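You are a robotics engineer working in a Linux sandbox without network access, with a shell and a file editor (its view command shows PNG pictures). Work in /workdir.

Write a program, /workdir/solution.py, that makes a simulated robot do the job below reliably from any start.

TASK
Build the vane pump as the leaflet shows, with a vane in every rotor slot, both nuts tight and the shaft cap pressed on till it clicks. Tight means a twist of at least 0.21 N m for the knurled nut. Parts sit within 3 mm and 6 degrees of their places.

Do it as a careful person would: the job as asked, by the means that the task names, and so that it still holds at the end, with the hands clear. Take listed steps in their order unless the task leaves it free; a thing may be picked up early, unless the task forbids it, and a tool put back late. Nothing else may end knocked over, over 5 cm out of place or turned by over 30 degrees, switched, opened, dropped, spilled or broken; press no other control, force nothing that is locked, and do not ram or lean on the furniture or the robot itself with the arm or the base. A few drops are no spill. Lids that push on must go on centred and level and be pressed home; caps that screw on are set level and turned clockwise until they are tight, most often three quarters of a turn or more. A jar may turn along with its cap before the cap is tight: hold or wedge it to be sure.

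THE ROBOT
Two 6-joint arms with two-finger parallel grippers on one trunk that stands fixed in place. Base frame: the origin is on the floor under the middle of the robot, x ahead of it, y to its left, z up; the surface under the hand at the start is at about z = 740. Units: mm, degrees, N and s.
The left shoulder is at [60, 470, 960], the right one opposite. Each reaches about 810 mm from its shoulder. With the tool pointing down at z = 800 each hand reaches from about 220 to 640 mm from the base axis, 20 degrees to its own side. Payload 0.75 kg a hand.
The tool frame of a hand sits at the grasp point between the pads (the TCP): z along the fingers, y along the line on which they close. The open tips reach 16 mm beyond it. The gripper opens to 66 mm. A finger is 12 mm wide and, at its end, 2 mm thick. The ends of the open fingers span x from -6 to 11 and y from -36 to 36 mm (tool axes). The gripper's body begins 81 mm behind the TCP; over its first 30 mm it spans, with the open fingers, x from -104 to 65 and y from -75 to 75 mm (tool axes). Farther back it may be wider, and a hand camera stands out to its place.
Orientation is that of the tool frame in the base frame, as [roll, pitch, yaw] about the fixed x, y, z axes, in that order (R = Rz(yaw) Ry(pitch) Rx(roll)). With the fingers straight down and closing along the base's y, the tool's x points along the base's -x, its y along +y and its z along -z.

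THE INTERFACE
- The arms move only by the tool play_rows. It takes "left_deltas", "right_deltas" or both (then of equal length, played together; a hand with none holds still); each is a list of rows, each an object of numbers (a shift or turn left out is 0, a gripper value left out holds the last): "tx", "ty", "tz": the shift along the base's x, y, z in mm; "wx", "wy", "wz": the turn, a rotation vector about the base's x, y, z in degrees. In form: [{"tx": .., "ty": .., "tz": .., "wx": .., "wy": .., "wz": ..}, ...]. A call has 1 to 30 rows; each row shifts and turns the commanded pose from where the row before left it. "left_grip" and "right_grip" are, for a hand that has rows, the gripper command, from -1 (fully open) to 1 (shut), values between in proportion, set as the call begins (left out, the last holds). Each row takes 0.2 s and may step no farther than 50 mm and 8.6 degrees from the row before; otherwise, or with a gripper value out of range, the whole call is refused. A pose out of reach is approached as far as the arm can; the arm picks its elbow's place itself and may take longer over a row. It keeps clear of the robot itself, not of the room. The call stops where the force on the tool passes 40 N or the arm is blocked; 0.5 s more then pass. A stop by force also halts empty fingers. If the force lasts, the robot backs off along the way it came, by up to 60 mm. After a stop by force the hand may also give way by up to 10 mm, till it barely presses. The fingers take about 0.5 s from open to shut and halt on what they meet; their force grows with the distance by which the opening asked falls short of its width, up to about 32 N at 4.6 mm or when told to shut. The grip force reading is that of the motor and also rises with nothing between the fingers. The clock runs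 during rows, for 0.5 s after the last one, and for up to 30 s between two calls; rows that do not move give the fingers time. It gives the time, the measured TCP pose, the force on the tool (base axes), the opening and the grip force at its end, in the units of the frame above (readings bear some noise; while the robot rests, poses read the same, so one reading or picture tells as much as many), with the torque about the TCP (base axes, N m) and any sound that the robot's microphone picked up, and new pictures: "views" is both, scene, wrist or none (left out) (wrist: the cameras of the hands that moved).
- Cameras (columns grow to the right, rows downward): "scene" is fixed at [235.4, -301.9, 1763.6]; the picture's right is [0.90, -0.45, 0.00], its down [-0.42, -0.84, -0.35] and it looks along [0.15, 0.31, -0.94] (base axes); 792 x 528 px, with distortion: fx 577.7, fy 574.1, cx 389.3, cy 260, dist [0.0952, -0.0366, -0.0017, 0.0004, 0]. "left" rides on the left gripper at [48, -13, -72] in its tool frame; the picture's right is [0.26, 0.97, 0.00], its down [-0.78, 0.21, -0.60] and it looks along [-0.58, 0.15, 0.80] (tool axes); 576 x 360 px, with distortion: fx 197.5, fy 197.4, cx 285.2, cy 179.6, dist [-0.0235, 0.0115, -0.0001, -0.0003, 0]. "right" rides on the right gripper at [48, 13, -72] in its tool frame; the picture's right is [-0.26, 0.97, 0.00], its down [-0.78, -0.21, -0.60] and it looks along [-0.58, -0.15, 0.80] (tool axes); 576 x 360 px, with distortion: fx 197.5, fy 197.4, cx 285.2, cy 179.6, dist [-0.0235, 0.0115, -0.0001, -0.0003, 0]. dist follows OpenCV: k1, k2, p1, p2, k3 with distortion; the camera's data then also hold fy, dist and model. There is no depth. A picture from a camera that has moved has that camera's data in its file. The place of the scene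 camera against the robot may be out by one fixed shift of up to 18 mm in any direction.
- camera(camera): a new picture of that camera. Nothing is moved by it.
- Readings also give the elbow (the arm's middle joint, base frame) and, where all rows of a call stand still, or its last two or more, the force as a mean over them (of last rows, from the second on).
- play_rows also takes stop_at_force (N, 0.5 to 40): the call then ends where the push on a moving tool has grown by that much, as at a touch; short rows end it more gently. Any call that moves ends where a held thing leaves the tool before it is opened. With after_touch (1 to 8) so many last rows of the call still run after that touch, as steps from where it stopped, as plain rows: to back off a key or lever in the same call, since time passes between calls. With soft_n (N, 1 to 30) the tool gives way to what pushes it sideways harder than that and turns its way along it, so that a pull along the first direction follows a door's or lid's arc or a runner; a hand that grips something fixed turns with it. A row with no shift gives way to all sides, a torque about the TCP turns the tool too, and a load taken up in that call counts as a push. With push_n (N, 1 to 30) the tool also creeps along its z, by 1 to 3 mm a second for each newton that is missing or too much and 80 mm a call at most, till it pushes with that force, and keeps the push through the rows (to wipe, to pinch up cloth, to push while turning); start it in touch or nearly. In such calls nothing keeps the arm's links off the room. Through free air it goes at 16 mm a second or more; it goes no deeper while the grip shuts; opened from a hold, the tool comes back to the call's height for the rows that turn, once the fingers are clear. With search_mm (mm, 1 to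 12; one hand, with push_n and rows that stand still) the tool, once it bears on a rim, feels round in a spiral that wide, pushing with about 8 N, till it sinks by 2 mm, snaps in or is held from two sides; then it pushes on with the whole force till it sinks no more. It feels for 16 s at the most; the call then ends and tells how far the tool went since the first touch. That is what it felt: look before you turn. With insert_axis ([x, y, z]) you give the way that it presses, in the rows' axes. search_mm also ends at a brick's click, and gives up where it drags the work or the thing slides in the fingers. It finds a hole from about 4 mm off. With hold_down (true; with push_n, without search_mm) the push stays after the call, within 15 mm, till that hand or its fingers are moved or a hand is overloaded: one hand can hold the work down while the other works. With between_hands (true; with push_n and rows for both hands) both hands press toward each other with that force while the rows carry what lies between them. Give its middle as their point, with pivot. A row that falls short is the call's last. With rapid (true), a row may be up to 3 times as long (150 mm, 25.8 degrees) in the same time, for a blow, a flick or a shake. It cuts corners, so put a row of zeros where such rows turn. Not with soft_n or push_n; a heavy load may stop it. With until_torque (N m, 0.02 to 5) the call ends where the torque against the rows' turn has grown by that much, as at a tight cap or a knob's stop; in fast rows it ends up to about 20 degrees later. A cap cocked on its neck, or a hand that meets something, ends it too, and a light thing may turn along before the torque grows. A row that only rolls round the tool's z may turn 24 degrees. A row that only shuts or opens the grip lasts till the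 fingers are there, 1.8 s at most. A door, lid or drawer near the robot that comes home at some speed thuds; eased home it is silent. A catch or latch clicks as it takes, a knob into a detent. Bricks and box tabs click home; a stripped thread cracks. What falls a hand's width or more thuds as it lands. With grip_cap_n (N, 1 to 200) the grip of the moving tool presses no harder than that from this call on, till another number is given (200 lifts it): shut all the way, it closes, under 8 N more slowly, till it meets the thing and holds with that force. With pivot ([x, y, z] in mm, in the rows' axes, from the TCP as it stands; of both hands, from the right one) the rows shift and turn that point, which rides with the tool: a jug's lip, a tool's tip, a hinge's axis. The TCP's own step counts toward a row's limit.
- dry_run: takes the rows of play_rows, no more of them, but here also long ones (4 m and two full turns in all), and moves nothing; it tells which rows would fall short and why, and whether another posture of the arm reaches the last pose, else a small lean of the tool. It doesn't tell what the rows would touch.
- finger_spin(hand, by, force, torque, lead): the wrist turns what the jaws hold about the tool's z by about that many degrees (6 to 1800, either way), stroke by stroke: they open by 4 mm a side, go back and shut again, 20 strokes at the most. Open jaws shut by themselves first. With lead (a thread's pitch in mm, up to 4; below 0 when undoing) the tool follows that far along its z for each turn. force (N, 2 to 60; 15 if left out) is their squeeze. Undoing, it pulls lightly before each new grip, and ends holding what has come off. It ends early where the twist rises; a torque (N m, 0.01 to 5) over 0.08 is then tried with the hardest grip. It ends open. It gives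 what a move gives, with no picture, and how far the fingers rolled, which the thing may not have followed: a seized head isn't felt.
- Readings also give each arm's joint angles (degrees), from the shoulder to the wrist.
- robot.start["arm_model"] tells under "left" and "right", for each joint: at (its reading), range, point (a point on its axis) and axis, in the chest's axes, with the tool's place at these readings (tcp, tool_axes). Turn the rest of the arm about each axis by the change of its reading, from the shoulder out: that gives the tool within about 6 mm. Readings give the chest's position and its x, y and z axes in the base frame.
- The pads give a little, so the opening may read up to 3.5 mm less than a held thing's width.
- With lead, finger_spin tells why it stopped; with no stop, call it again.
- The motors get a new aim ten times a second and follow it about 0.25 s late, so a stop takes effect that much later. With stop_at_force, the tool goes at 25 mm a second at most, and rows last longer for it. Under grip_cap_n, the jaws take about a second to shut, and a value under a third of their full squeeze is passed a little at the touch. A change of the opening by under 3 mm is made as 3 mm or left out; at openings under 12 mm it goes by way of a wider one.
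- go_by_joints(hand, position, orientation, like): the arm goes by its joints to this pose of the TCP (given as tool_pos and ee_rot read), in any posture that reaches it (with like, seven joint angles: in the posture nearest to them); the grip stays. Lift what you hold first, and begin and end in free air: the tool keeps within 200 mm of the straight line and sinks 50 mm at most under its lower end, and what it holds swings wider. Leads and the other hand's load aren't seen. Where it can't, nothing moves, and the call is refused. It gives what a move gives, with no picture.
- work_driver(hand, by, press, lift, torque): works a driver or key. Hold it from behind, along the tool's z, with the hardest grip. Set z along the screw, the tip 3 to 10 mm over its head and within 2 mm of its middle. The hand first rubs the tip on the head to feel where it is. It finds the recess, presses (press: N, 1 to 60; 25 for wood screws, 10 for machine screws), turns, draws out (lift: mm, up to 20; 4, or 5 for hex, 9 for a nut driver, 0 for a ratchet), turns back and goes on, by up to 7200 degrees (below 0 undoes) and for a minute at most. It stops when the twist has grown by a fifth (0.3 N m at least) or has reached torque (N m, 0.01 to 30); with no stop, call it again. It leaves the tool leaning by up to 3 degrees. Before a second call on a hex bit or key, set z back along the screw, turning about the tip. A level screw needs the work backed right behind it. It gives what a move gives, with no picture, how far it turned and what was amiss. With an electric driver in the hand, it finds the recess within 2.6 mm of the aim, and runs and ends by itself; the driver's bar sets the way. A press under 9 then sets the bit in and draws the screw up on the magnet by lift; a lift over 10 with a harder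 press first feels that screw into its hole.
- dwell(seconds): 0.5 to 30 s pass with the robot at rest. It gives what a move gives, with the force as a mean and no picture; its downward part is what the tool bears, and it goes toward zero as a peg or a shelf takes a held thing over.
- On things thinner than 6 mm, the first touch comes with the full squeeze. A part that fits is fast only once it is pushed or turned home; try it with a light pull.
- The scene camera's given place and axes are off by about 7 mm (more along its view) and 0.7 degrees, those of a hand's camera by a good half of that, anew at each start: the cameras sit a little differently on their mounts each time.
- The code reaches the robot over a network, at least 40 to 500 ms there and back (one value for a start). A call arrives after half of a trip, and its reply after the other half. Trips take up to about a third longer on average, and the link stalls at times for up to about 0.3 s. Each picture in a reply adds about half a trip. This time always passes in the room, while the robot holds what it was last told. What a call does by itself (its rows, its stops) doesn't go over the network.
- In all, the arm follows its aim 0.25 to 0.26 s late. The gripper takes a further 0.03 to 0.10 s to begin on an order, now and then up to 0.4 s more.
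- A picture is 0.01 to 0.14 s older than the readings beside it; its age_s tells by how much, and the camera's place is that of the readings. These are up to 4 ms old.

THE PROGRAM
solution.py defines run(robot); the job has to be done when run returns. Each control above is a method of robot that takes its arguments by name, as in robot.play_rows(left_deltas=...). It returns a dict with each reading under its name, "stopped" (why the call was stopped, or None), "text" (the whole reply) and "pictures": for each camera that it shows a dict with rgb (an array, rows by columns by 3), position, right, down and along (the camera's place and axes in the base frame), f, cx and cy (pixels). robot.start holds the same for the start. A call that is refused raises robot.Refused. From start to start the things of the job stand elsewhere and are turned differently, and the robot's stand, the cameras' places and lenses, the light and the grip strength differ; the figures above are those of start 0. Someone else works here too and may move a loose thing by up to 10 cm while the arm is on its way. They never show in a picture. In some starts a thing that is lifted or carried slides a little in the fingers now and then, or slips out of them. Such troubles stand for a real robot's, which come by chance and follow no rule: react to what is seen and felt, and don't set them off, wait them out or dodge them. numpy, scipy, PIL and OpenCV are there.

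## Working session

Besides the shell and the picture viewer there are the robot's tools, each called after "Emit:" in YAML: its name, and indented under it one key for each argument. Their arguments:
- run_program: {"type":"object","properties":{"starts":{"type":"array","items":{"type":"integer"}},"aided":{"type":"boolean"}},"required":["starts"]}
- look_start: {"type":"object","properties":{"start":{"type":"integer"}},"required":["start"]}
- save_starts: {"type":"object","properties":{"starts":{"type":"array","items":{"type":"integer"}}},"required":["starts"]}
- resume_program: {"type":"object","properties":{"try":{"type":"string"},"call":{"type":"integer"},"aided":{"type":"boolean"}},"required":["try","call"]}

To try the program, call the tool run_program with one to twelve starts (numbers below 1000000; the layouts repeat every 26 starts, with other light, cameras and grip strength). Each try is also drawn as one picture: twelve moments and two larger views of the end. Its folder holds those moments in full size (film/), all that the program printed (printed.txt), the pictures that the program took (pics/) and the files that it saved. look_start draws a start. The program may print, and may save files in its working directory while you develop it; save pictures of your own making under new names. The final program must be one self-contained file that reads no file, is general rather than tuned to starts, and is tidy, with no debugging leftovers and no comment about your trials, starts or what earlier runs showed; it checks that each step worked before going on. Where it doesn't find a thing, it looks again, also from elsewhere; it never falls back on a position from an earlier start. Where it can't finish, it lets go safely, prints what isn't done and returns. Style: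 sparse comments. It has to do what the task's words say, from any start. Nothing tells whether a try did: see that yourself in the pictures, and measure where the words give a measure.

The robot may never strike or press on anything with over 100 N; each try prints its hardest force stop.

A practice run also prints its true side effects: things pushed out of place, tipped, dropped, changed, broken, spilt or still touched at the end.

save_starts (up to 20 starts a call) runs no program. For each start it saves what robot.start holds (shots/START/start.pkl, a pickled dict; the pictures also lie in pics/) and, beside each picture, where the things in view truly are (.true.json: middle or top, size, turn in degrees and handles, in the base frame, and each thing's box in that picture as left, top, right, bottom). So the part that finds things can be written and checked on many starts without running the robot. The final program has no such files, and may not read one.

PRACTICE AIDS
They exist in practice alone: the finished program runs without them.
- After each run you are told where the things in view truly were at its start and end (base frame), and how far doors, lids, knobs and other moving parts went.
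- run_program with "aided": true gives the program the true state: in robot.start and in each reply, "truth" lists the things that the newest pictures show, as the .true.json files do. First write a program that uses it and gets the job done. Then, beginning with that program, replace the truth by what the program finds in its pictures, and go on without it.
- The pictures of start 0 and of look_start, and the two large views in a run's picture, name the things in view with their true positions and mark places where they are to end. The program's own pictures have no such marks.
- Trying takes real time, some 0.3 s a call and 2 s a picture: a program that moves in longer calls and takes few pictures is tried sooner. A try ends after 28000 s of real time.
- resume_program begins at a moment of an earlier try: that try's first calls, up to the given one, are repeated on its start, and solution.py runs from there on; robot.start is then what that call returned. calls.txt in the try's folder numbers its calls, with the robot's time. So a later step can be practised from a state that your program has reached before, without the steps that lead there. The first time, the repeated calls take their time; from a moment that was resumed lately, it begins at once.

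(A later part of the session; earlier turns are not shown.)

```bash
cd /workdir; ls; wc -l src/*.py my/*.py
```

```text
my
pics
runs
shots
solution.py
src
start0
  116 src/a_geom.py
  126 src/b_shape.py
  141 src/c_parts.py
  170 src/d_view.py
   62 src/e_kin.py
  299 src/f_world.py
  133 src/g_arm.py
  151 src/h_plan.py
  116 src/i_cell.py
   54 my/arm0.py
   17 my/basepos.py
    3 my/dev.py
   59 my/fing.py
   82 my/hooks.py
   63 my/kin.py
   17 my/mo.py
   13 my/mont.py
   25 my/t.py
   15 my/tab.py
   51 my/tools.py
   72 my/vis0.py
   22 my/x_cal.py
 1807 total
```

```bash
cd /workdir; cat src/a_geom.py src/b_shape.py src/c_parts.py
```

```text
"""Builds the vane pump: one hand carries and fits each part while the other watches it."""
import functools
import itertools

import cv2
import numpy as np
from scipy.spatial import ConvexHull
from scipy.spatial.distance import cdist
from scipy.spatial.transform import Rotation

# ---------------------------------------------------------------- geometry (mm, degrees)

TABLE = 740.0
UP = np.array([0.0, 0.0, 1.0])
DEG = np.pi / 180
norm = np.linalg.norm


def rx(a):
    c, s = np.cos(a * DEG), np.sin(a * DEG)
    return np.array([[1, 0, 0], [0, c, -s], [0, s, c]])


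def ry(a):
    c, s = np.cos(a * DEG), np.sin(a * DEG)
    return np.array([[c, 0, s], [0, 1, 0], [-s, 0, c]])


def rz(a):
    c, s = np.cos(a * DEG), np.sin(a * DEG)
    return np.array([[c, -s, 0], [s, c, 0], [0, 0, 1]])


def frame(p=(0, 0, 0), R=None):
    M = np.eye(4)
    M[:3, 3] = p
    if R is not None:
        M[:3, :3] = R
    return M


def flat(x=0.0, y=0.0, z=0.0, yaw=0.0):
    return frame((x, y, z), rz(yaw))


def inv(M):
    return frame(-M[:3, :3].T @ M[:3, 3], M[:3, :3].T)


def xf(M, P):
    return np.asarray(P, float) @ M[:3, :3].T + M[:3, 3]


def turn(w):
    return cv2.Rodrigues(np.asarray(w, float) * DEG)[0]


def delta(A, B):
    """Shift and turn, in the outer axes, that take pose A to pose B."""
    w = cv2.Rodrigues(B[:3, :3] @ A[:3, :3].T)[0][:, 0] / DEG
    return np.concatenate([B[:3, 3] - A[:3, 3], w])


def moved(A, d):
    return frame(A[:3, 3] + d[:3], turn(d[3:]) @ A[:3, :3])


def nudge(d):
    return frame(d[:3], turn(d[3:]))


def local_delta(A, B):
    return delta(np.eye(4), inv(A) @ B)


def shifted(A, d):
    return frame(A[:3, 3] + d, A[:3, :3])


def raised(A, h):
    return shifted(A, UP * h)


def skew(v):
    return np.array([[0, -v[2], v[1]], [v[2], 0, -v[0]], [-v[1], v[0], 0]])


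def adjoint(M):
    """Takes a small shift and turn in M's axes to the outer axes."""
    out = np.zeros((6, 6))
    out[:3, :3] = out[3:, 3:] = M[:3, :3]
    out[:3, 3:] = skew(M[:3, 3]) @ M[:3, :3] * DEG
    return out


def wrap(a, period=360):
    return (a + period / 2) % period - period / 2


def heading(v):
    return np.arctan2(v[1], v[0]) / DEG


def yaw_of(M):
    return heading(M[:3, 0])


def tilt_of(M):
    return np.arccos(np.clip(M[2, 2], -1, 1)) / DEG


def tool(p, azimuth, tilt):
    """Tool pose whose fingers point down and, by tilt, toward azimuth."""
    return frame(p, rz(azimuth) @ ry(-tilt) @ np.diag([-1.0, 1.0, -1.0]))


# ---------------------------------------------------------------- shapes

SPACING = 2.0
FAN = np.arange(16) * np.pi / 8
FACES = np.vstack([np.c_[np.cos(FAN), np.sin(FAN), 0 * FAN], UP, -UP])


class Solid:
    """A convex body, A p <= b; inset is how far inside it its own edge samples may lie."""

    def __init__(self, A, b, centre, radius, inset=0.0):
        self.A, self.b, self.centre, self.radius, self.inset = A, b, np.asarray(centre, float), radius, inset

    def at(self, M, grow=0.0):
        A = self.A @ M[:3, :3].T
        return Solid(A, self.b + A @ M[:3, 3] + grow, xf(M, self.centre), self.radius + 2 * grow, self.inset)

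    def distance(self, P):
        return (P @ self.A.T - self.b).max(-1)

    def hides(self, eye, P):
        rate = (P - eye) @ self.A.T
        t = (self.b - self.inset - 0.45 - self.A @ eye) / np.where(np.abs(rate) < 1e-9, 1e-9, rate)
        return np.where(rate < 0, t, 0).max(1).clip(0) < np.where(rate >= 0, t, 1).min(1).clip(None, 1)


def hidden(solids, eye, P):
    """Which of the points P lie behind any of the solids, seen from eye."""
    out = np.zeros(len(P), bool)
    if len(P) and solids:
        ray, c = P - eye, np.array([s.centre for s in solids]) - eye
        along, length = c @ ray.T, (ray * ray).sum(1)
        t = np.clip(along / length, 0, 1)
        near = (c * c).sum(1)[:, None] - 2 * t * along + t * t * length < np.array([[s.radius ** 2] for s in solids])
        for k in np.flatnonzero(near.any(1)):
            i = np.flatnonzero(near[k] & ~out)
            out[i] = solids[k].hides(eye, P[i])
    return out


class Shape:
    """A thing as edge samples (to fit it), solids and skin points (for sight lines and clearance)."""

    def __init__(self):
        self.P, self.D, self.skin = np.zeros((0, 3)), np.zeros((0, 3)), np.zeros((0, 3))
        self.solids, self.drums = [], []

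    def line(self, a, b):
        a, b = np.asarray(a, float), np.asarray(b, float)
        n = int(norm(b - a) / SPACING + 0.5)
        if n:
            self.P = np.vstack([self.P, a + np.outer((np.arange(n) + 0.5) / n, b - a)])
            self.D = np.vstack([self.D, np.tile((b - a) / norm(b - a), (n, 1))])
        return self

    def path(self, points):
            self.line(a, b)
        return self

    def arc(self, at, r, z, a0=0, a1=360, r2=None):
        r2 = r2 or r
        n = max(int((a1 - a0) * DEG * r / SPACING + 0.5), int((a1 - a0) / 30), 1)
        a = (a0 + (np.arange(n) + 0.5) / n * (a1 - a0)) * DEG
        D = np.c_[-r * np.sin(a), r2 * np.cos(a), 0 * a]
        self.P = np.vstack([self.P, np.c_[at[0] + r * np.cos(a), at[1] + r2 * np.sin(a), 0 * a + z]])
        self.D = np.vstack([self.D, D / norm(D, axis=1)[:, None]])
        return self

    def loop(self, hx, hy, r, z, at=(0, 0)):
        x, y = at
        for k, (sx, sy) in enumerate(((1, 1), (-1, 1), (-1, -1), (1, -1))):
            if r > 1:
                self.arc((x + sx * (hx - r), y + sy * (hy - r)), r, z, 90 * k, 90 * k + 90)
        for s in (1, -1):
            self.line((x - hx + r, y + s * hy, z), (x + hx - r, y + s * hy, z))
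            self.line((x + s * hx, y - hy + r, z), (x + s * hx, y + hy - r, z))
        return self

    def block(self, hx, hy, r, z0, z1, at=(0, 0), edges='tbs', bevel=0.0):
        """Upright block with round corners; edges names what shows of it: top, bottom, sides."""
        for name, z in (('t', z1 - bevel), ('b', z0 + bevel)):
            if name in edges:
                self.loop(hx - bevel, hy - bevel, max(r - bevel, 0), z, at)
        centre, hz = np.array([*at, (z0 + z1) / 2]), (z1 - z0) / 2
        A = FACES if r > 1 else FACES[[0, 4, 8, 12, 16, 17]]
        self.solids.append(Solid(A, np.abs(A) @ (hx - r, hy - r, hz - r) + r + A @ centre, centre,
                                 norm([hx, hy, hz]), bevel))
        if 's' in edges:
            self.drums.append((centre, hx, hy, hz - bevel, r))
        rim = Shape().loop(hx, hy, r, 0, at).P[::2]
        levels = np.linspace(z1, z0, int(2 * hz / (6 if hx < 8 else 25)) + 2)
        self.skin = np.vstack([self.skin] + [rim + UP * z for z in levels])
        return self

    def rod(self, r, z0, z1, at=(0, 0), edges='tbs', bevel=0.0):
        return self.block(r, r, r, z0, z1, at, edges, bevel)

    def hull(self, points):
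        points = np.array(points, float)
        planes = np.unique(ConvexHull(points).equations.round(3), axis=0)
        centre = (points.min(0) + points.max(0)) / 2
        self.solids.append(Solid(planes[:, :3], -planes[:, 3], centre, norm(points - centre, axis=1).max()))
        self.skin = np.vstack([self.skin, points])
        return self

    def outline(self, eye):
        """Edge samples, with the side outlines as they show from eye."""
        P, D = [self.P], [self.D]
        for centre, hx, hy, hz, r in self.drums:
            e = eye - centre
            n = max(int(2 * hz / SPACING), 1)
            z = ((np.arange(n) + 0.5) / n * 2 - 1) * max(hz - 0.7, 0)
            for sx, sy in ((1, 1), (-1, 1), (-1, -1), (1, -1)):
                cx, cy = sx * (hx - r), sy * (hy - r)
                d = np.hypot(e[0] - cx, e[1] - cy)
                if d < r + 0.5:
                    continue
                for side in (1, -1):
                    a = np.arctan2(e[1] - cy, e[0] - cx) + side * np.arccos(r / d)
                    if np.cos(a) * sx >= 0 and np.sin(a) * sy >= 0:
                        P.append(centre + (cx + r * np.cos(a), cy + r * np.sin(a), 0) + np.outer(z, UP))
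                        D.append(np.tile(UP, (n, 1)))
        return np.vstack(P), np.vstack(D)


# ---------------------------------------------------------------- the things of the job

STUDS = ((35, 13), (-35, -13))
DOWELS = ((-35, 13), (35, -13))
STUD_TOP = 61.5
BODY_TOP = TABLE + 54


class Kind:
    """A kind of thing. Its frame stands at the middle of its foot; spots are points of its colour.

    It looks the same turned by period (0: round) and is gripped across width, down to grip_height."""

    def __init__(self, name, shape, colour, spots, period, width=None, grip_height=None):
        self.name, self.shape, self.colour, self.period = name, shape, colour, period
        self.spots = np.array(spots, float)
        self.width, self.grip_height = width, grip_height
        self.low, self.high = shape.skin.min(0), shape.skin.max(0)
        self.height = self.high[2]
        self.middle = (self.low + self.high) / 2
        self.radius = norm(self.high - self.middle)


def grid(xs, ys, zs):
    return list(itertools.product(xs, ys, zs))


def plate(height, bevel, bore=None, ports=False):
    s = Shape().block(48, 29, 15.5, 0, height, bevel=bevel)
    for z in (0, height):
        for stud, dowel in zip(STUDS, DOWELS):
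            s.arc(stud, 4.4, z).arc(dowel, 3.2, z)
        if bore:
            s.arc((0, 0), bore[0], z, r2=bore[1])
        for x, y, _ in grid((-15, 15), (-8.8, 8.8), [0] * ports):
            s.arc((x, y), 2.2, z)
    return s


def body():
    s = Shape().block(48, 29, 15.5, -12, 0, edges='ts', bevel=0.2).block(47, 28, 15, -46, -12, edges='')
    s.block(87.3, 59, 5, -54, -46, edges='t').block(71, 25, 10, -46, -34, edges='')
    s.block(34, 8, 0, -37, -12, (0, -35), edges='').arc((0, 0), 7.1, 0)
    for stud, dowel in zip(STUDS, DOWELS):
        s.rod(3.8, 0, STUD_TOP - 1.5, stud, 's').rod(2.8, STUD_TOP - 1.5, STUD_TOP, stud, 't').arc(dowel, 3.05, 0)
    return s


def rotor():
    s = Shape().rod(21.5, 0, 22, edges='s', bevel=0.3)
    for k in range(6):
        M = flat(yaw=60 * k)
        s.arc((0, 0), 21.2, 21.7, 60 * k + 8, 60 * k + 52).arc((0, 0), 21.2, 0.3, 60 * k + 7, 60 * k + 53)
        s.path(xf(M, [(21, 2.5, 21.7), (9.5, 2.5, 21.7), (9.5, -2.5, 21.7), (21, -2.5, 21.7)]))
        s.path(xf(M, [(6.4, 3.6, 21.7), (6.4, -3.6, 21.7)]))
        for side in (2.3, -2.3):
            s.path(xf(M, [(21.4, side, 1), (21.4, side, 21)]))
    return s


def board():
    s = Shape().block(124, 98, 0, 0, 10)
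    for x in (-89, -41, 41, 89):
        s.block(4, 90, 0, 10, 18, (x, 0), edges='t')
    return s


def leaflet():
    corners = [(x, y, z) for x, z in ((0, 0), (149, 257)) for y in (-210, 210)]
    s = Shape().path([corners[k] for k in (0, 1, 3, 2, 0)]).hull(corners + [(200, -210, 0), (200, 210, 0)])
    s.skin = np.vstack([s.skin, s.P[::4]])
    return s


def plate_spots(z):
    return grid((-40, -24, 0, 24, 40), (-22, 22), [z]) + grid((-42, -28, 28, 42), [0], [z])


BASE = Kind('pump body', body(), 'dark', grid((-75, -40, 0, 40, 75), (-52, 50), [-46]) + grid((-80, 80), (-30, 0, 30), [-46]), 180)
TRAY = Kind('tray', Shape().block(110, 63, 5, 0, 26, bevel=0.3), 'blue',
            grid(range(-100, 101, 40), (-56, -20, 10, 56), [26]), 360)
BOARD = Kind('board', board(), 'wood', grid((-114, -65, -15, 15, 65, 114), (-92, -50, 0, 50, 92), [10]), 180)
LEAFLET = Kind('leaflet', leaflet(), 'paper', [(0.58 * z, y, z) for z in (8, 60, 120, 180) for y in range(-195, 196, 65)], 360)
PIN = Kind('dowel pin', Shape().rod(3, 0, 56, bevel=0.35), 'metal', grid([0], [0], range(4, 56, 6)), 0, 6, 38)
SHAFT = Kind('shaft', Shape().rod(7, 0, 30, bevel=0.5).rod(6.5, 30, 52, edges='s').rod(5.8, 52, 94, edges='ts', bevel=0.5),
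             'metal', grid([0], [0], range(5, 94, 7)), 0, 11.6, 70)
ROTOR = Kind('rotor', rotor(), 'metal', [rz(30 + 60 * k) @ (15, 0, 22) for k in range(6)], 60, 43, 10)
VANE = Kind('vane', Shape().block(5.8, 2.1, 0, 0, 22, bevel=0.25), 'brown', grid((-3, 3), [0], (4, 11, 18)), 180, 4.2, 13.5)
BRONZE = Kind('bronze plate', plate(8, 0.3, (7.5, 7.5), True), 'bronze', plate_spots(8), 180, 58, 0)
RING = Kind('cam ring', plate(22, 0.3, (25.7, 22.6)), 'iron', grid((-42, -30, 30, 42), (-21, 0, 21), [22]), 180, 58, 8)
STEEL = Kind('steel plate', plate(8, 0.3, (6.5, 6.5), True), 'grey', plate_spots(8), 180, 58, 0)
COVER = Kind('cover', plate(13, 0.6).rod(14.3, 13, 18.5, bevel=0.3).arc((0, 0), 5.9, 18.5), 'pale', plate_spots(13), 180, 58, 2.5)
NUT = Kind('nut', Shape().rod(14, 10, 22, bevel=0.6).rod(8.7, 0, 10, edges='bs').arc((0, 0), 4.1, 22), 'brass',
           grid((-8, 8), (-8, 8), [17]) + [(0, 0, 12)], 0, 28, 11.5)
CAP = Kind('cap', Shape().rod(9, 0, 16, bevel=0.6), 'red', grid((-4, 4), (-4, 4), [10]), 0, 18, 5)

TRAY_PLACES = ([(PIN, flat(x, 39, 10)) for x in (-90, -50)] + [(SHAFT, flat(0, 39, 4)), (ROTOR, flat(70, 33, 26))]
               + [(VANE, flat(x, -43, 19, 90)) for x in range(-90, 91, 36)])
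BOARD_PLACES = [(BRONZE, flat(65, -52, 18)), (STEEL, flat(65, 52, 18))]

# Colours as middle and spread of log(red / green), log(blue / green) and log(green).
COLOURS = {
    'blue': ((-0.42, 0.58, 4.4), (0.3, 0.25, 1.0)),
    'wood': ((0.3, -0.52, 4.8), (0.14, 0.25, 0.7)),
    'bronze': ((0.4, -0.8, 4.7), (0.17, 0.33, 0.8)),
    'brown': ((0.5, -0.4, 4.0), (0.24, 0.4, 0.9)),
    'brass': ((0.12, -0.9, 4.9), (0.14, 0.32, 0.8)),
    'red': ((1.1, -0.1, 4.1), (0.42, 0.25, 0.9)),
    'dark': ((0.0, 0.02, 3.5), (0.16, 0.16, 0.6)),
    'iron': ((-0.02, 0.02, 3.9), (0.16, 0.16, 0.7)),
    'grey': ((0.0, 0.02, 4.7), (0.12, 0.15, 0.55)),
    'pale': ((0.0, -0.03, 5.2), (0.1, 0.14, 0.45)),
    'paper': ((0.02, -0.08, 5.3), (0.1, 0.13, 0.4)),
    'metal': ((-0.05, -0.03, 4.8), (0.16, 0.16, 0.8)),
}

# ---------------------------------------------------------------- the hand, in its tool frame

OPEN = 66.0
PINCH = np.array([3.1, 0.0, 12.0])
CAMERA = {'right': frame((48.3, 12.8, -72.3), Rotation.from_matrix(
    [[-0.2561, -0.7757, -0.5768], [0.9667, -0.2056, -0.1527], [0, -0.5967, 0.8025]]).as_matrix())}
CAMERA['left'] = np.diag([1, -1, 1, 1]) @ CAMERA['right'] @ np.diag([-1, 1, 1, 1])


@functools.lru_cache(None)
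def hand_shape(opening):
    s = Shape()
    for side in (1, -1):
        def finger(points):
            return (np.array(points, float) + (0, opening / 2, 0)) * (1, side, 1)
        s.path(finger([(8.6, 3.3, 14.0), (17.7, 23.4, -32.0)])).path(finger([(-2.6, 0.2, 13.9), (-25.7, 6.7, -50.2)]))
        s.path(finger([(7.2, -0.05, 16.3), (-0.8, -0.05, 16.3)]))
        waist = grid((19.4, -22.3), (5.7, 27.2), [-40.5])
        s.hull(finger(grid((8.1, -1.8), (0, 2.3), [16.3]) + waist))
        s.hull(finger(waist + [(x, y, z) for x, z in ((29, -44), (36, -56), (35, -72), (20, -84), (-32, -65), (-28, -84))
                               for y in (6, 32)]))
    s.hull(grid((-38, 38), (-80, 80), (-77, -130))).hull(grid((30, 69), (-30, 30), (-70, -116)))
    return s.hull(grid((-109, -30), (-30, 30), (-80, -160))).hull(grid((-40, 40), (-40, 40), (-130, -230)))
```

```bash
cd /workdir; cat src/d_view.py src/e_kin.py
```

```text
# ---------------------------------------------------------------- pictures

class View:
    """One picture: its lens, its stated pose and its fields of edges and colours."""

    def __init__(self, picture, tones=(0, 255)):
        self.rgb = np.asarray(picture['rgb'])
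        self.size = np.array(self.rgb.shape[1::-1])
        u, _, vt = np.linalg.svd(np.array([picture['right'], picture['down'], picture['along']], float).T)
        self.pose = frame(picture['position'], u @ vt)
        self.K = np.array([[picture['f'], 0, picture['cx']],
                           [0, picture.get('fy', picture['f']), picture['cy']], [0, 0, 1]], float)
        self.dist = np.array(picture.get('dist', np.zeros(5)), float)
        self.limit = (self.rays([(0, 0), self.size])[:, :2] ** 2).sum(1).max() * 1.1
        soft = cv2.GaussianBlur(np.sqrt(np.clip(self.rgb, *tones).astype(np.float32) + 10) * 16, (0, 0), 0.75)
        gx, gy = (cv2.Scharr(soft, -1, *d, scale=1 / 32) for d in ((1, 0), (0, 1)))
        self.energy = np.dstack([(gx * gx - gy * gy).sum(2), (2 * gx * gy).sum(2)])
        strength = np.hypot(self.energy[..., 0], self.energy[..., 1])
        self.faint = max(2.6 * np.sqrt(np.median(strength[::3, ::3])), 3.0)
        self.field = self.energy / (strength + (1.5 * self.faint) ** 2)[..., None]
        self.colours = {}

    def likeness(self, colour):
        if colour not in self.colours:
            r, g, b = cv2.split(np.log(cv2.GaussianBlur(self.rgb.astype(np.float32), (0, 0), 0.7) + 4))
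            off = sum(((c - m) / s) ** 2 for c, m, s in zip((r - g, b - g, g), *COLOURS[colour]))
            self.colours[colour] = 1 / (1 + (off / 4) ** 3)
        return self.colours[colour]

    def sample(self, image, C):
        uv = np.clip(self.pixels(C) + 0.5, 0, self.size - 1).astype(int)
        return image[uv[..., 1], uv[..., 0]]

    def pixels(self, C):
        z = np.maximum(C[..., 2], 1e-3)
        x, y = C[..., 0] / z, C[..., 1] / z
        r = np.minimum(x * x + y * y, self.limit)
        k1, k2, p1, p2, k3 = self.dist
        g = 1 + r * (k1 + r * (k2 + r * k3))
        return np.stack([self.K[0, 0] * (x * g + 2 * p1 * x * y + p2 * (r + 2 * x * x)) + self.K[0, 2],
                         self.K[1, 1] * (y * g + p1 * (r + 2 * y * y) + 2 * p2 * x * y) + self.K[1, 2]], -1)

    def rays(self, uv):
        n = cv2.undistortPoints(np.array(uv, float).reshape(-1, 1, 2), self.K, self.dist)[:, 0]
        return np.c_[n, np.ones(len(n))]

    def shows(self, C):
        uv = self.pixels(C)
        return (C[..., 2] > 15) & (uv > 3).all(-1) & (uv < self.size - 4).all(-1)

    def normals(self, C, D):
        """Pixels of edge samples, the edges' normals there and the pixel length each stands for."""
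        uv, ahead = self.pixels(np.stack([C, C + 0.05 * D]))
        t = (ahead - uv) * 20
        length = norm(t, axis=-1) + 1e-9
        return uv, t[..., ::-1] * (1, -1) / length[..., None], length * SPACING

    def edges_near(self, uv, n, spread):
        """Offset along n of the likeliest edge near each pixel, and the trust in it."""
        reach = int(2.2 * spread + 2)
        d = np.arange(-reach, reach + 0.1, 0.5)
        at = (uv[:, None] + d[None, :, None] * n[:, None]).astype(np.float32)
        e = cv2.remap(self.energy, at[..., 0], at[..., 1], cv2.INTER_CUBIC)
        g = np.sqrt(np.maximum(e[..., 0] * (n[:, :1] ** 2 - n[:, 1:] ** 2) + e[..., 1] * 2 * n[:, :1] * n[:, 1:], 0))
        a, b, c = g[:, :-2], g[:, 1:-1], g[:, 2:]
        peak = (b >= a) & (b > c)
        offset = d[1:-1] + peak * 0.25 * (a - c) / np.minimum(a - 2 * b + c, -1e-6)
        trust = peak * b * b / (b * b + self.faint ** 2) * np.exp(-0.5 * (offset / spread) ** 2)
        pick = np.arange(len(uv)), (trust * (b + 3 * self.faint) ** 0.3).argmax(1)
        return offset[pick], trust[pick]


class Sight:
    """Edge samples P, D of a thing that should show in a view; M below is its pose in the camera."""

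    def __init__(self, view, P, D, weight):
        self.view, self.P, self.D, self.weight = view, P, D, weight
        self.size = weight.sum()

    @classmethod
    def of(cls, view, shape, M, screens=(), most=300):
        """screens are solids, in the camera's frame, that may hide the shape."""
        eye = inv(M)[:3, 3]
        P, D = shape.outline(eye)
        keep = view.shows(xf(M, P)) & ~hidden(shape.solids, eye, P)
        P, D = P[keep], D[keep]
        length = view.normals(xf(M, P), D @ M[:3, :3].T)[2]
        step = max(2.0, length.sum() / most)
        keep = np.diff(np.floor(np.cumsum(length) / step), prepend=0) > 0
        keep[keep] = ~hidden(screens, np.zeros(3), xf(M, P[keep]))
        return cls(view, P[keep], D[keep], np.clip(length[keep], step, max(step, 6.0)) / 4)

    def project(self, M):
        return self.view.normals(xf(M, self.P), self.D @ M[:3, :3].T)[:2]

    def score(self, M, spread=1.0):
        """Share of the edges that the picture bears out."""
        if len(self.P) < 4:
            return 0.0
        return np.average(self.view.edges_near(*self.project(M), spread)[1], weights=self.weight)

    def slopes(self, M, n):
        """How far each sample moves along n for a small shift and turn of the thing in its own axes."""
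        C = xf(M, self.P)
        a = n * self.view.K[[0, 1], [0, 1]] / C[:, 2:]
        a = np.c_[a, -(a * C[:, :2]).sum(1) / C[:, 2]] @ M[:3, :3]
        return np.c_[a, np.cross(self.P, a) * DEG]

    def blur(self, M, cov):
        """How many pixels the edges may be off, given the pose's covariance."""
        J = self.slopes(M, self.project(M)[1])
        return np.sqrt(np.percentile(((J @ cov) * J).sum(1), 80).clip(0))

    def terms(self, M, spread):
        uv, n = self.project(M)
        offset, trust = self.view.edges_near(uv, n, spread)
        J = self.slopes(M, n)
        w = trust * self.weight / (0.6 + 0.5 * spread ** 2)
        return J.T @ (J * w[:, None]), J.T @ (w * offset)

    def settle(self, M, prior, cov, spreads):
        """Pose near M that fits the edges best, drawn toward prior by its covariance."""
        for spread in spreads:
            H, g = self.terms(M, spread)
            M = M @ nudge(np.linalg.solve(np.eye(6) + cov @ H, cov @ g - local_delta(prior, M)))
        return M

    def shifts(self, M, reach, count=3):
        """Poses like M, shifted in the picture by up to reach, that lie best on its edges: (score, pose)."""
        uv, n = self.project(M)
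        field = cv2.copyMakeBorder(self.view.field, reach, reach, reach, reach, cv2.BORDER_CONSTANT)
        windows = np.lib.stride_tricks.sliding_window_view(field, (2 * reach + 1,) * 2, axis=(0, 1))
        u, v = np.clip(uv.round(), 0, self.view.size - 1).astype(int).T
        direction = np.c_[n[:, 0] ** 2 - n[:, 1] ** 2, 2 * n[:, 0] * n[:, 1]] * (self.weight / self.size)[:, None]
        total = cv2.GaussianBlur(np.tensordot(direction.astype(np.float32), windows[v, u], 2), (0, 0), 0.9)
        v, u = np.nonzero(total >= cv2.dilate(total, np.ones((5, 5))))
        found, middle = [], uv.mean(0)
        for i in np.argsort(-total[v, u])[:count]:
            a, b = (r / norm(r) for r in self.view.rays([middle, middle + (u[i] - reach, v[i] - reach)]))
            found.append((total[v[i], u[i]], frame(R=turn(np.cross(a, b) / DEG)) @ M))
        return found

    def search(self, prior, cov, tries=4):
        """The pose within the prior's covariance that the picture bears out best, and its score."""
        blur, starts = self.blur(prior, cov), [prior]
        information = np.linalg.inv(cov + np.eye(6) * 1e-3)

        def surprise(M):
            d = local_delta(prior, M)
            return d @ information @ d

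        if blur > 1.6:
            J = self.slopes(prior, self.project(prior)[1])
            n = self.project(prior)[1]
            J -= n @ np.linalg.lstsq(n, J, rcond=1e-3)[0]
            root = np.linalg.cholesky(cov + np.eye(6) * 1e-6)
            _, warp, modes = np.linalg.svd(J @ root / np.sqrt(len(J)), full_matrices=False)
            steps = [np.linspace(-2.2, 2.2, 2 * min(int(w / 1.3), most) + 1) if w > 1.3 else [0]
                     for w, most in zip(warp, (3, 1))]
            found = []
            for a in itertools.product(*steps):
                for value, M in self.shifts(prior @ nudge(root @ modes[:2].T @ a), int(min(3 * blur + 2, 45))):
                    found.append((value - 0.004 * np.dot(a, a), M))
            starts += [M for _, M in sorted(found, key=lambda f: -f[0])[:tries]]
        wide = min(max(blur, 1.3), 3.0)
        poses = [self.settle(M, prior, cov, (wide, wide, 0.5 * wide + 0.6, 1.3, 1.1)) for M in starts]
        scores = [self.score(M) - surprise(M) * min(0.006, 0.25 / self.size) for M in poses]
        return poses[int(np.argmax(scores))], max(scores)


# ---------------------------------------------------------------- the arms' kinematics

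SIDES = {'left': 1, 'right': -1}
LOWEST = np.array([-120, -70, 31, -170, 12, -170.0])
HIGHEST = np.array([120, 67, 170, 170, 122, 170.0])
CRANK, BONE, WRIST = 59.55, 300.0, 199.8
FLANGE = ry(90)


def shoulder(hand):
    return np.array([60, 470.0 * SIDES[hand], 960])


def chain(hand, q):
    """The tool's pose, and each joint's axis and a point on it."""
    s = -SIDES[hand]
    R1 = rz(s * q[0]) @ ry(q[1])
    R3 = R1 @ ry(q[2] - 90)
    R4 = R3 @ rx(s * q[3])
    R6 = R4 @ ry(q[4]) @ rx(s * q[5])
    top = shoulder(hand)
    elbow = top + R1 @ (CRANK, 0, BONE)
    wrist = elbow + R3[:, 0] * BONE
    axes = np.array([s * UP, R1[:, 1], R1[:, 1], s * R3[:, 0], R4[:, 1], s * R6[:, 0]])
    return frame(wrist + R6[:, 0] * WRIST, R6 @ FLANGE), axes, np.array([top, top, elbow, wrist, wrist, wrist])


def forward(hand, q):
    return chain(hand, q)[0]


def jacobian(hand, q, point):
    """Shift of a point that rides with the tool, and the tool's turn, per degree of each joint."""
    _, axes, points = chain(hand, q)
    return np.vstack([np.cross(axes, point - points).T * DEG, axes.T])


def inverse(hand, M):
    """Joint angles for one tool pose or a stack of them, with the wrist bent down; NaN out of reach."""
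    s = -SIDES[hand]
    w = M[..., :3, 3] - M[..., :3, 2] * WRIST - shoulder(hand)
    d, upper, crank = norm(w, axis=-1), np.hypot(CRANK, BONE), np.arctan2(CRANK, BONE)
    with np.errstate(invalid='ignore'):
        q2 = np.pi + crank - np.arccos((upper ** 2 + BONE ** 2 - d * d) / (2 * BONE * upper))
        q1 = (np.arctan2(np.hypot(w[..., 0], w[..., 1]), w[..., 2]) - crank
              - np.arccos((upper ** 2 + d * d - BONE ** 2) / (2 * upper * d)))
    q0, pitch = np.arctan2(w[..., 1], w[..., 0]), q1 + q2 - np.pi / 2
    x = np.stack([np.cos(q0) * np.cos(pitch), np.sin(q0) * np.cos(pitch), -np.sin(pitch)], -1)
    y = np.stack([-np.sin(q0), np.cos(q0), 0 * q0], -1)
    W = np.stack([x, y, np.cross(x, y)], -2) @ M[..., :3, :3] @ FLANGE.T
    return np.stack([s * q0, q1, q2, s * np.arctan2(W[..., 1, 0], -W[..., 2, 0]), np.arccos(np.clip(W[..., 0, 0], -1, 1)),
                     s * np.arctan2(W[..., 0, 1], W[..., 0, 2])], -1) / DEG


def strain(q):
    """0 for an easy posture, rising toward the joints' ends, full stretch and a straight wrist; inf beyond."""
    with np.errstate(invalid='ignore'):
        room = np.minimum(q - LOWEST, HIGHEST - q)
        cost = (np.maximum(1 - room / (10, 8, 25, 25, 18, 15), 0) ** 2).sum(-1)
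        return np.where((room >= 0).all(-1), cost, np.inf)
```

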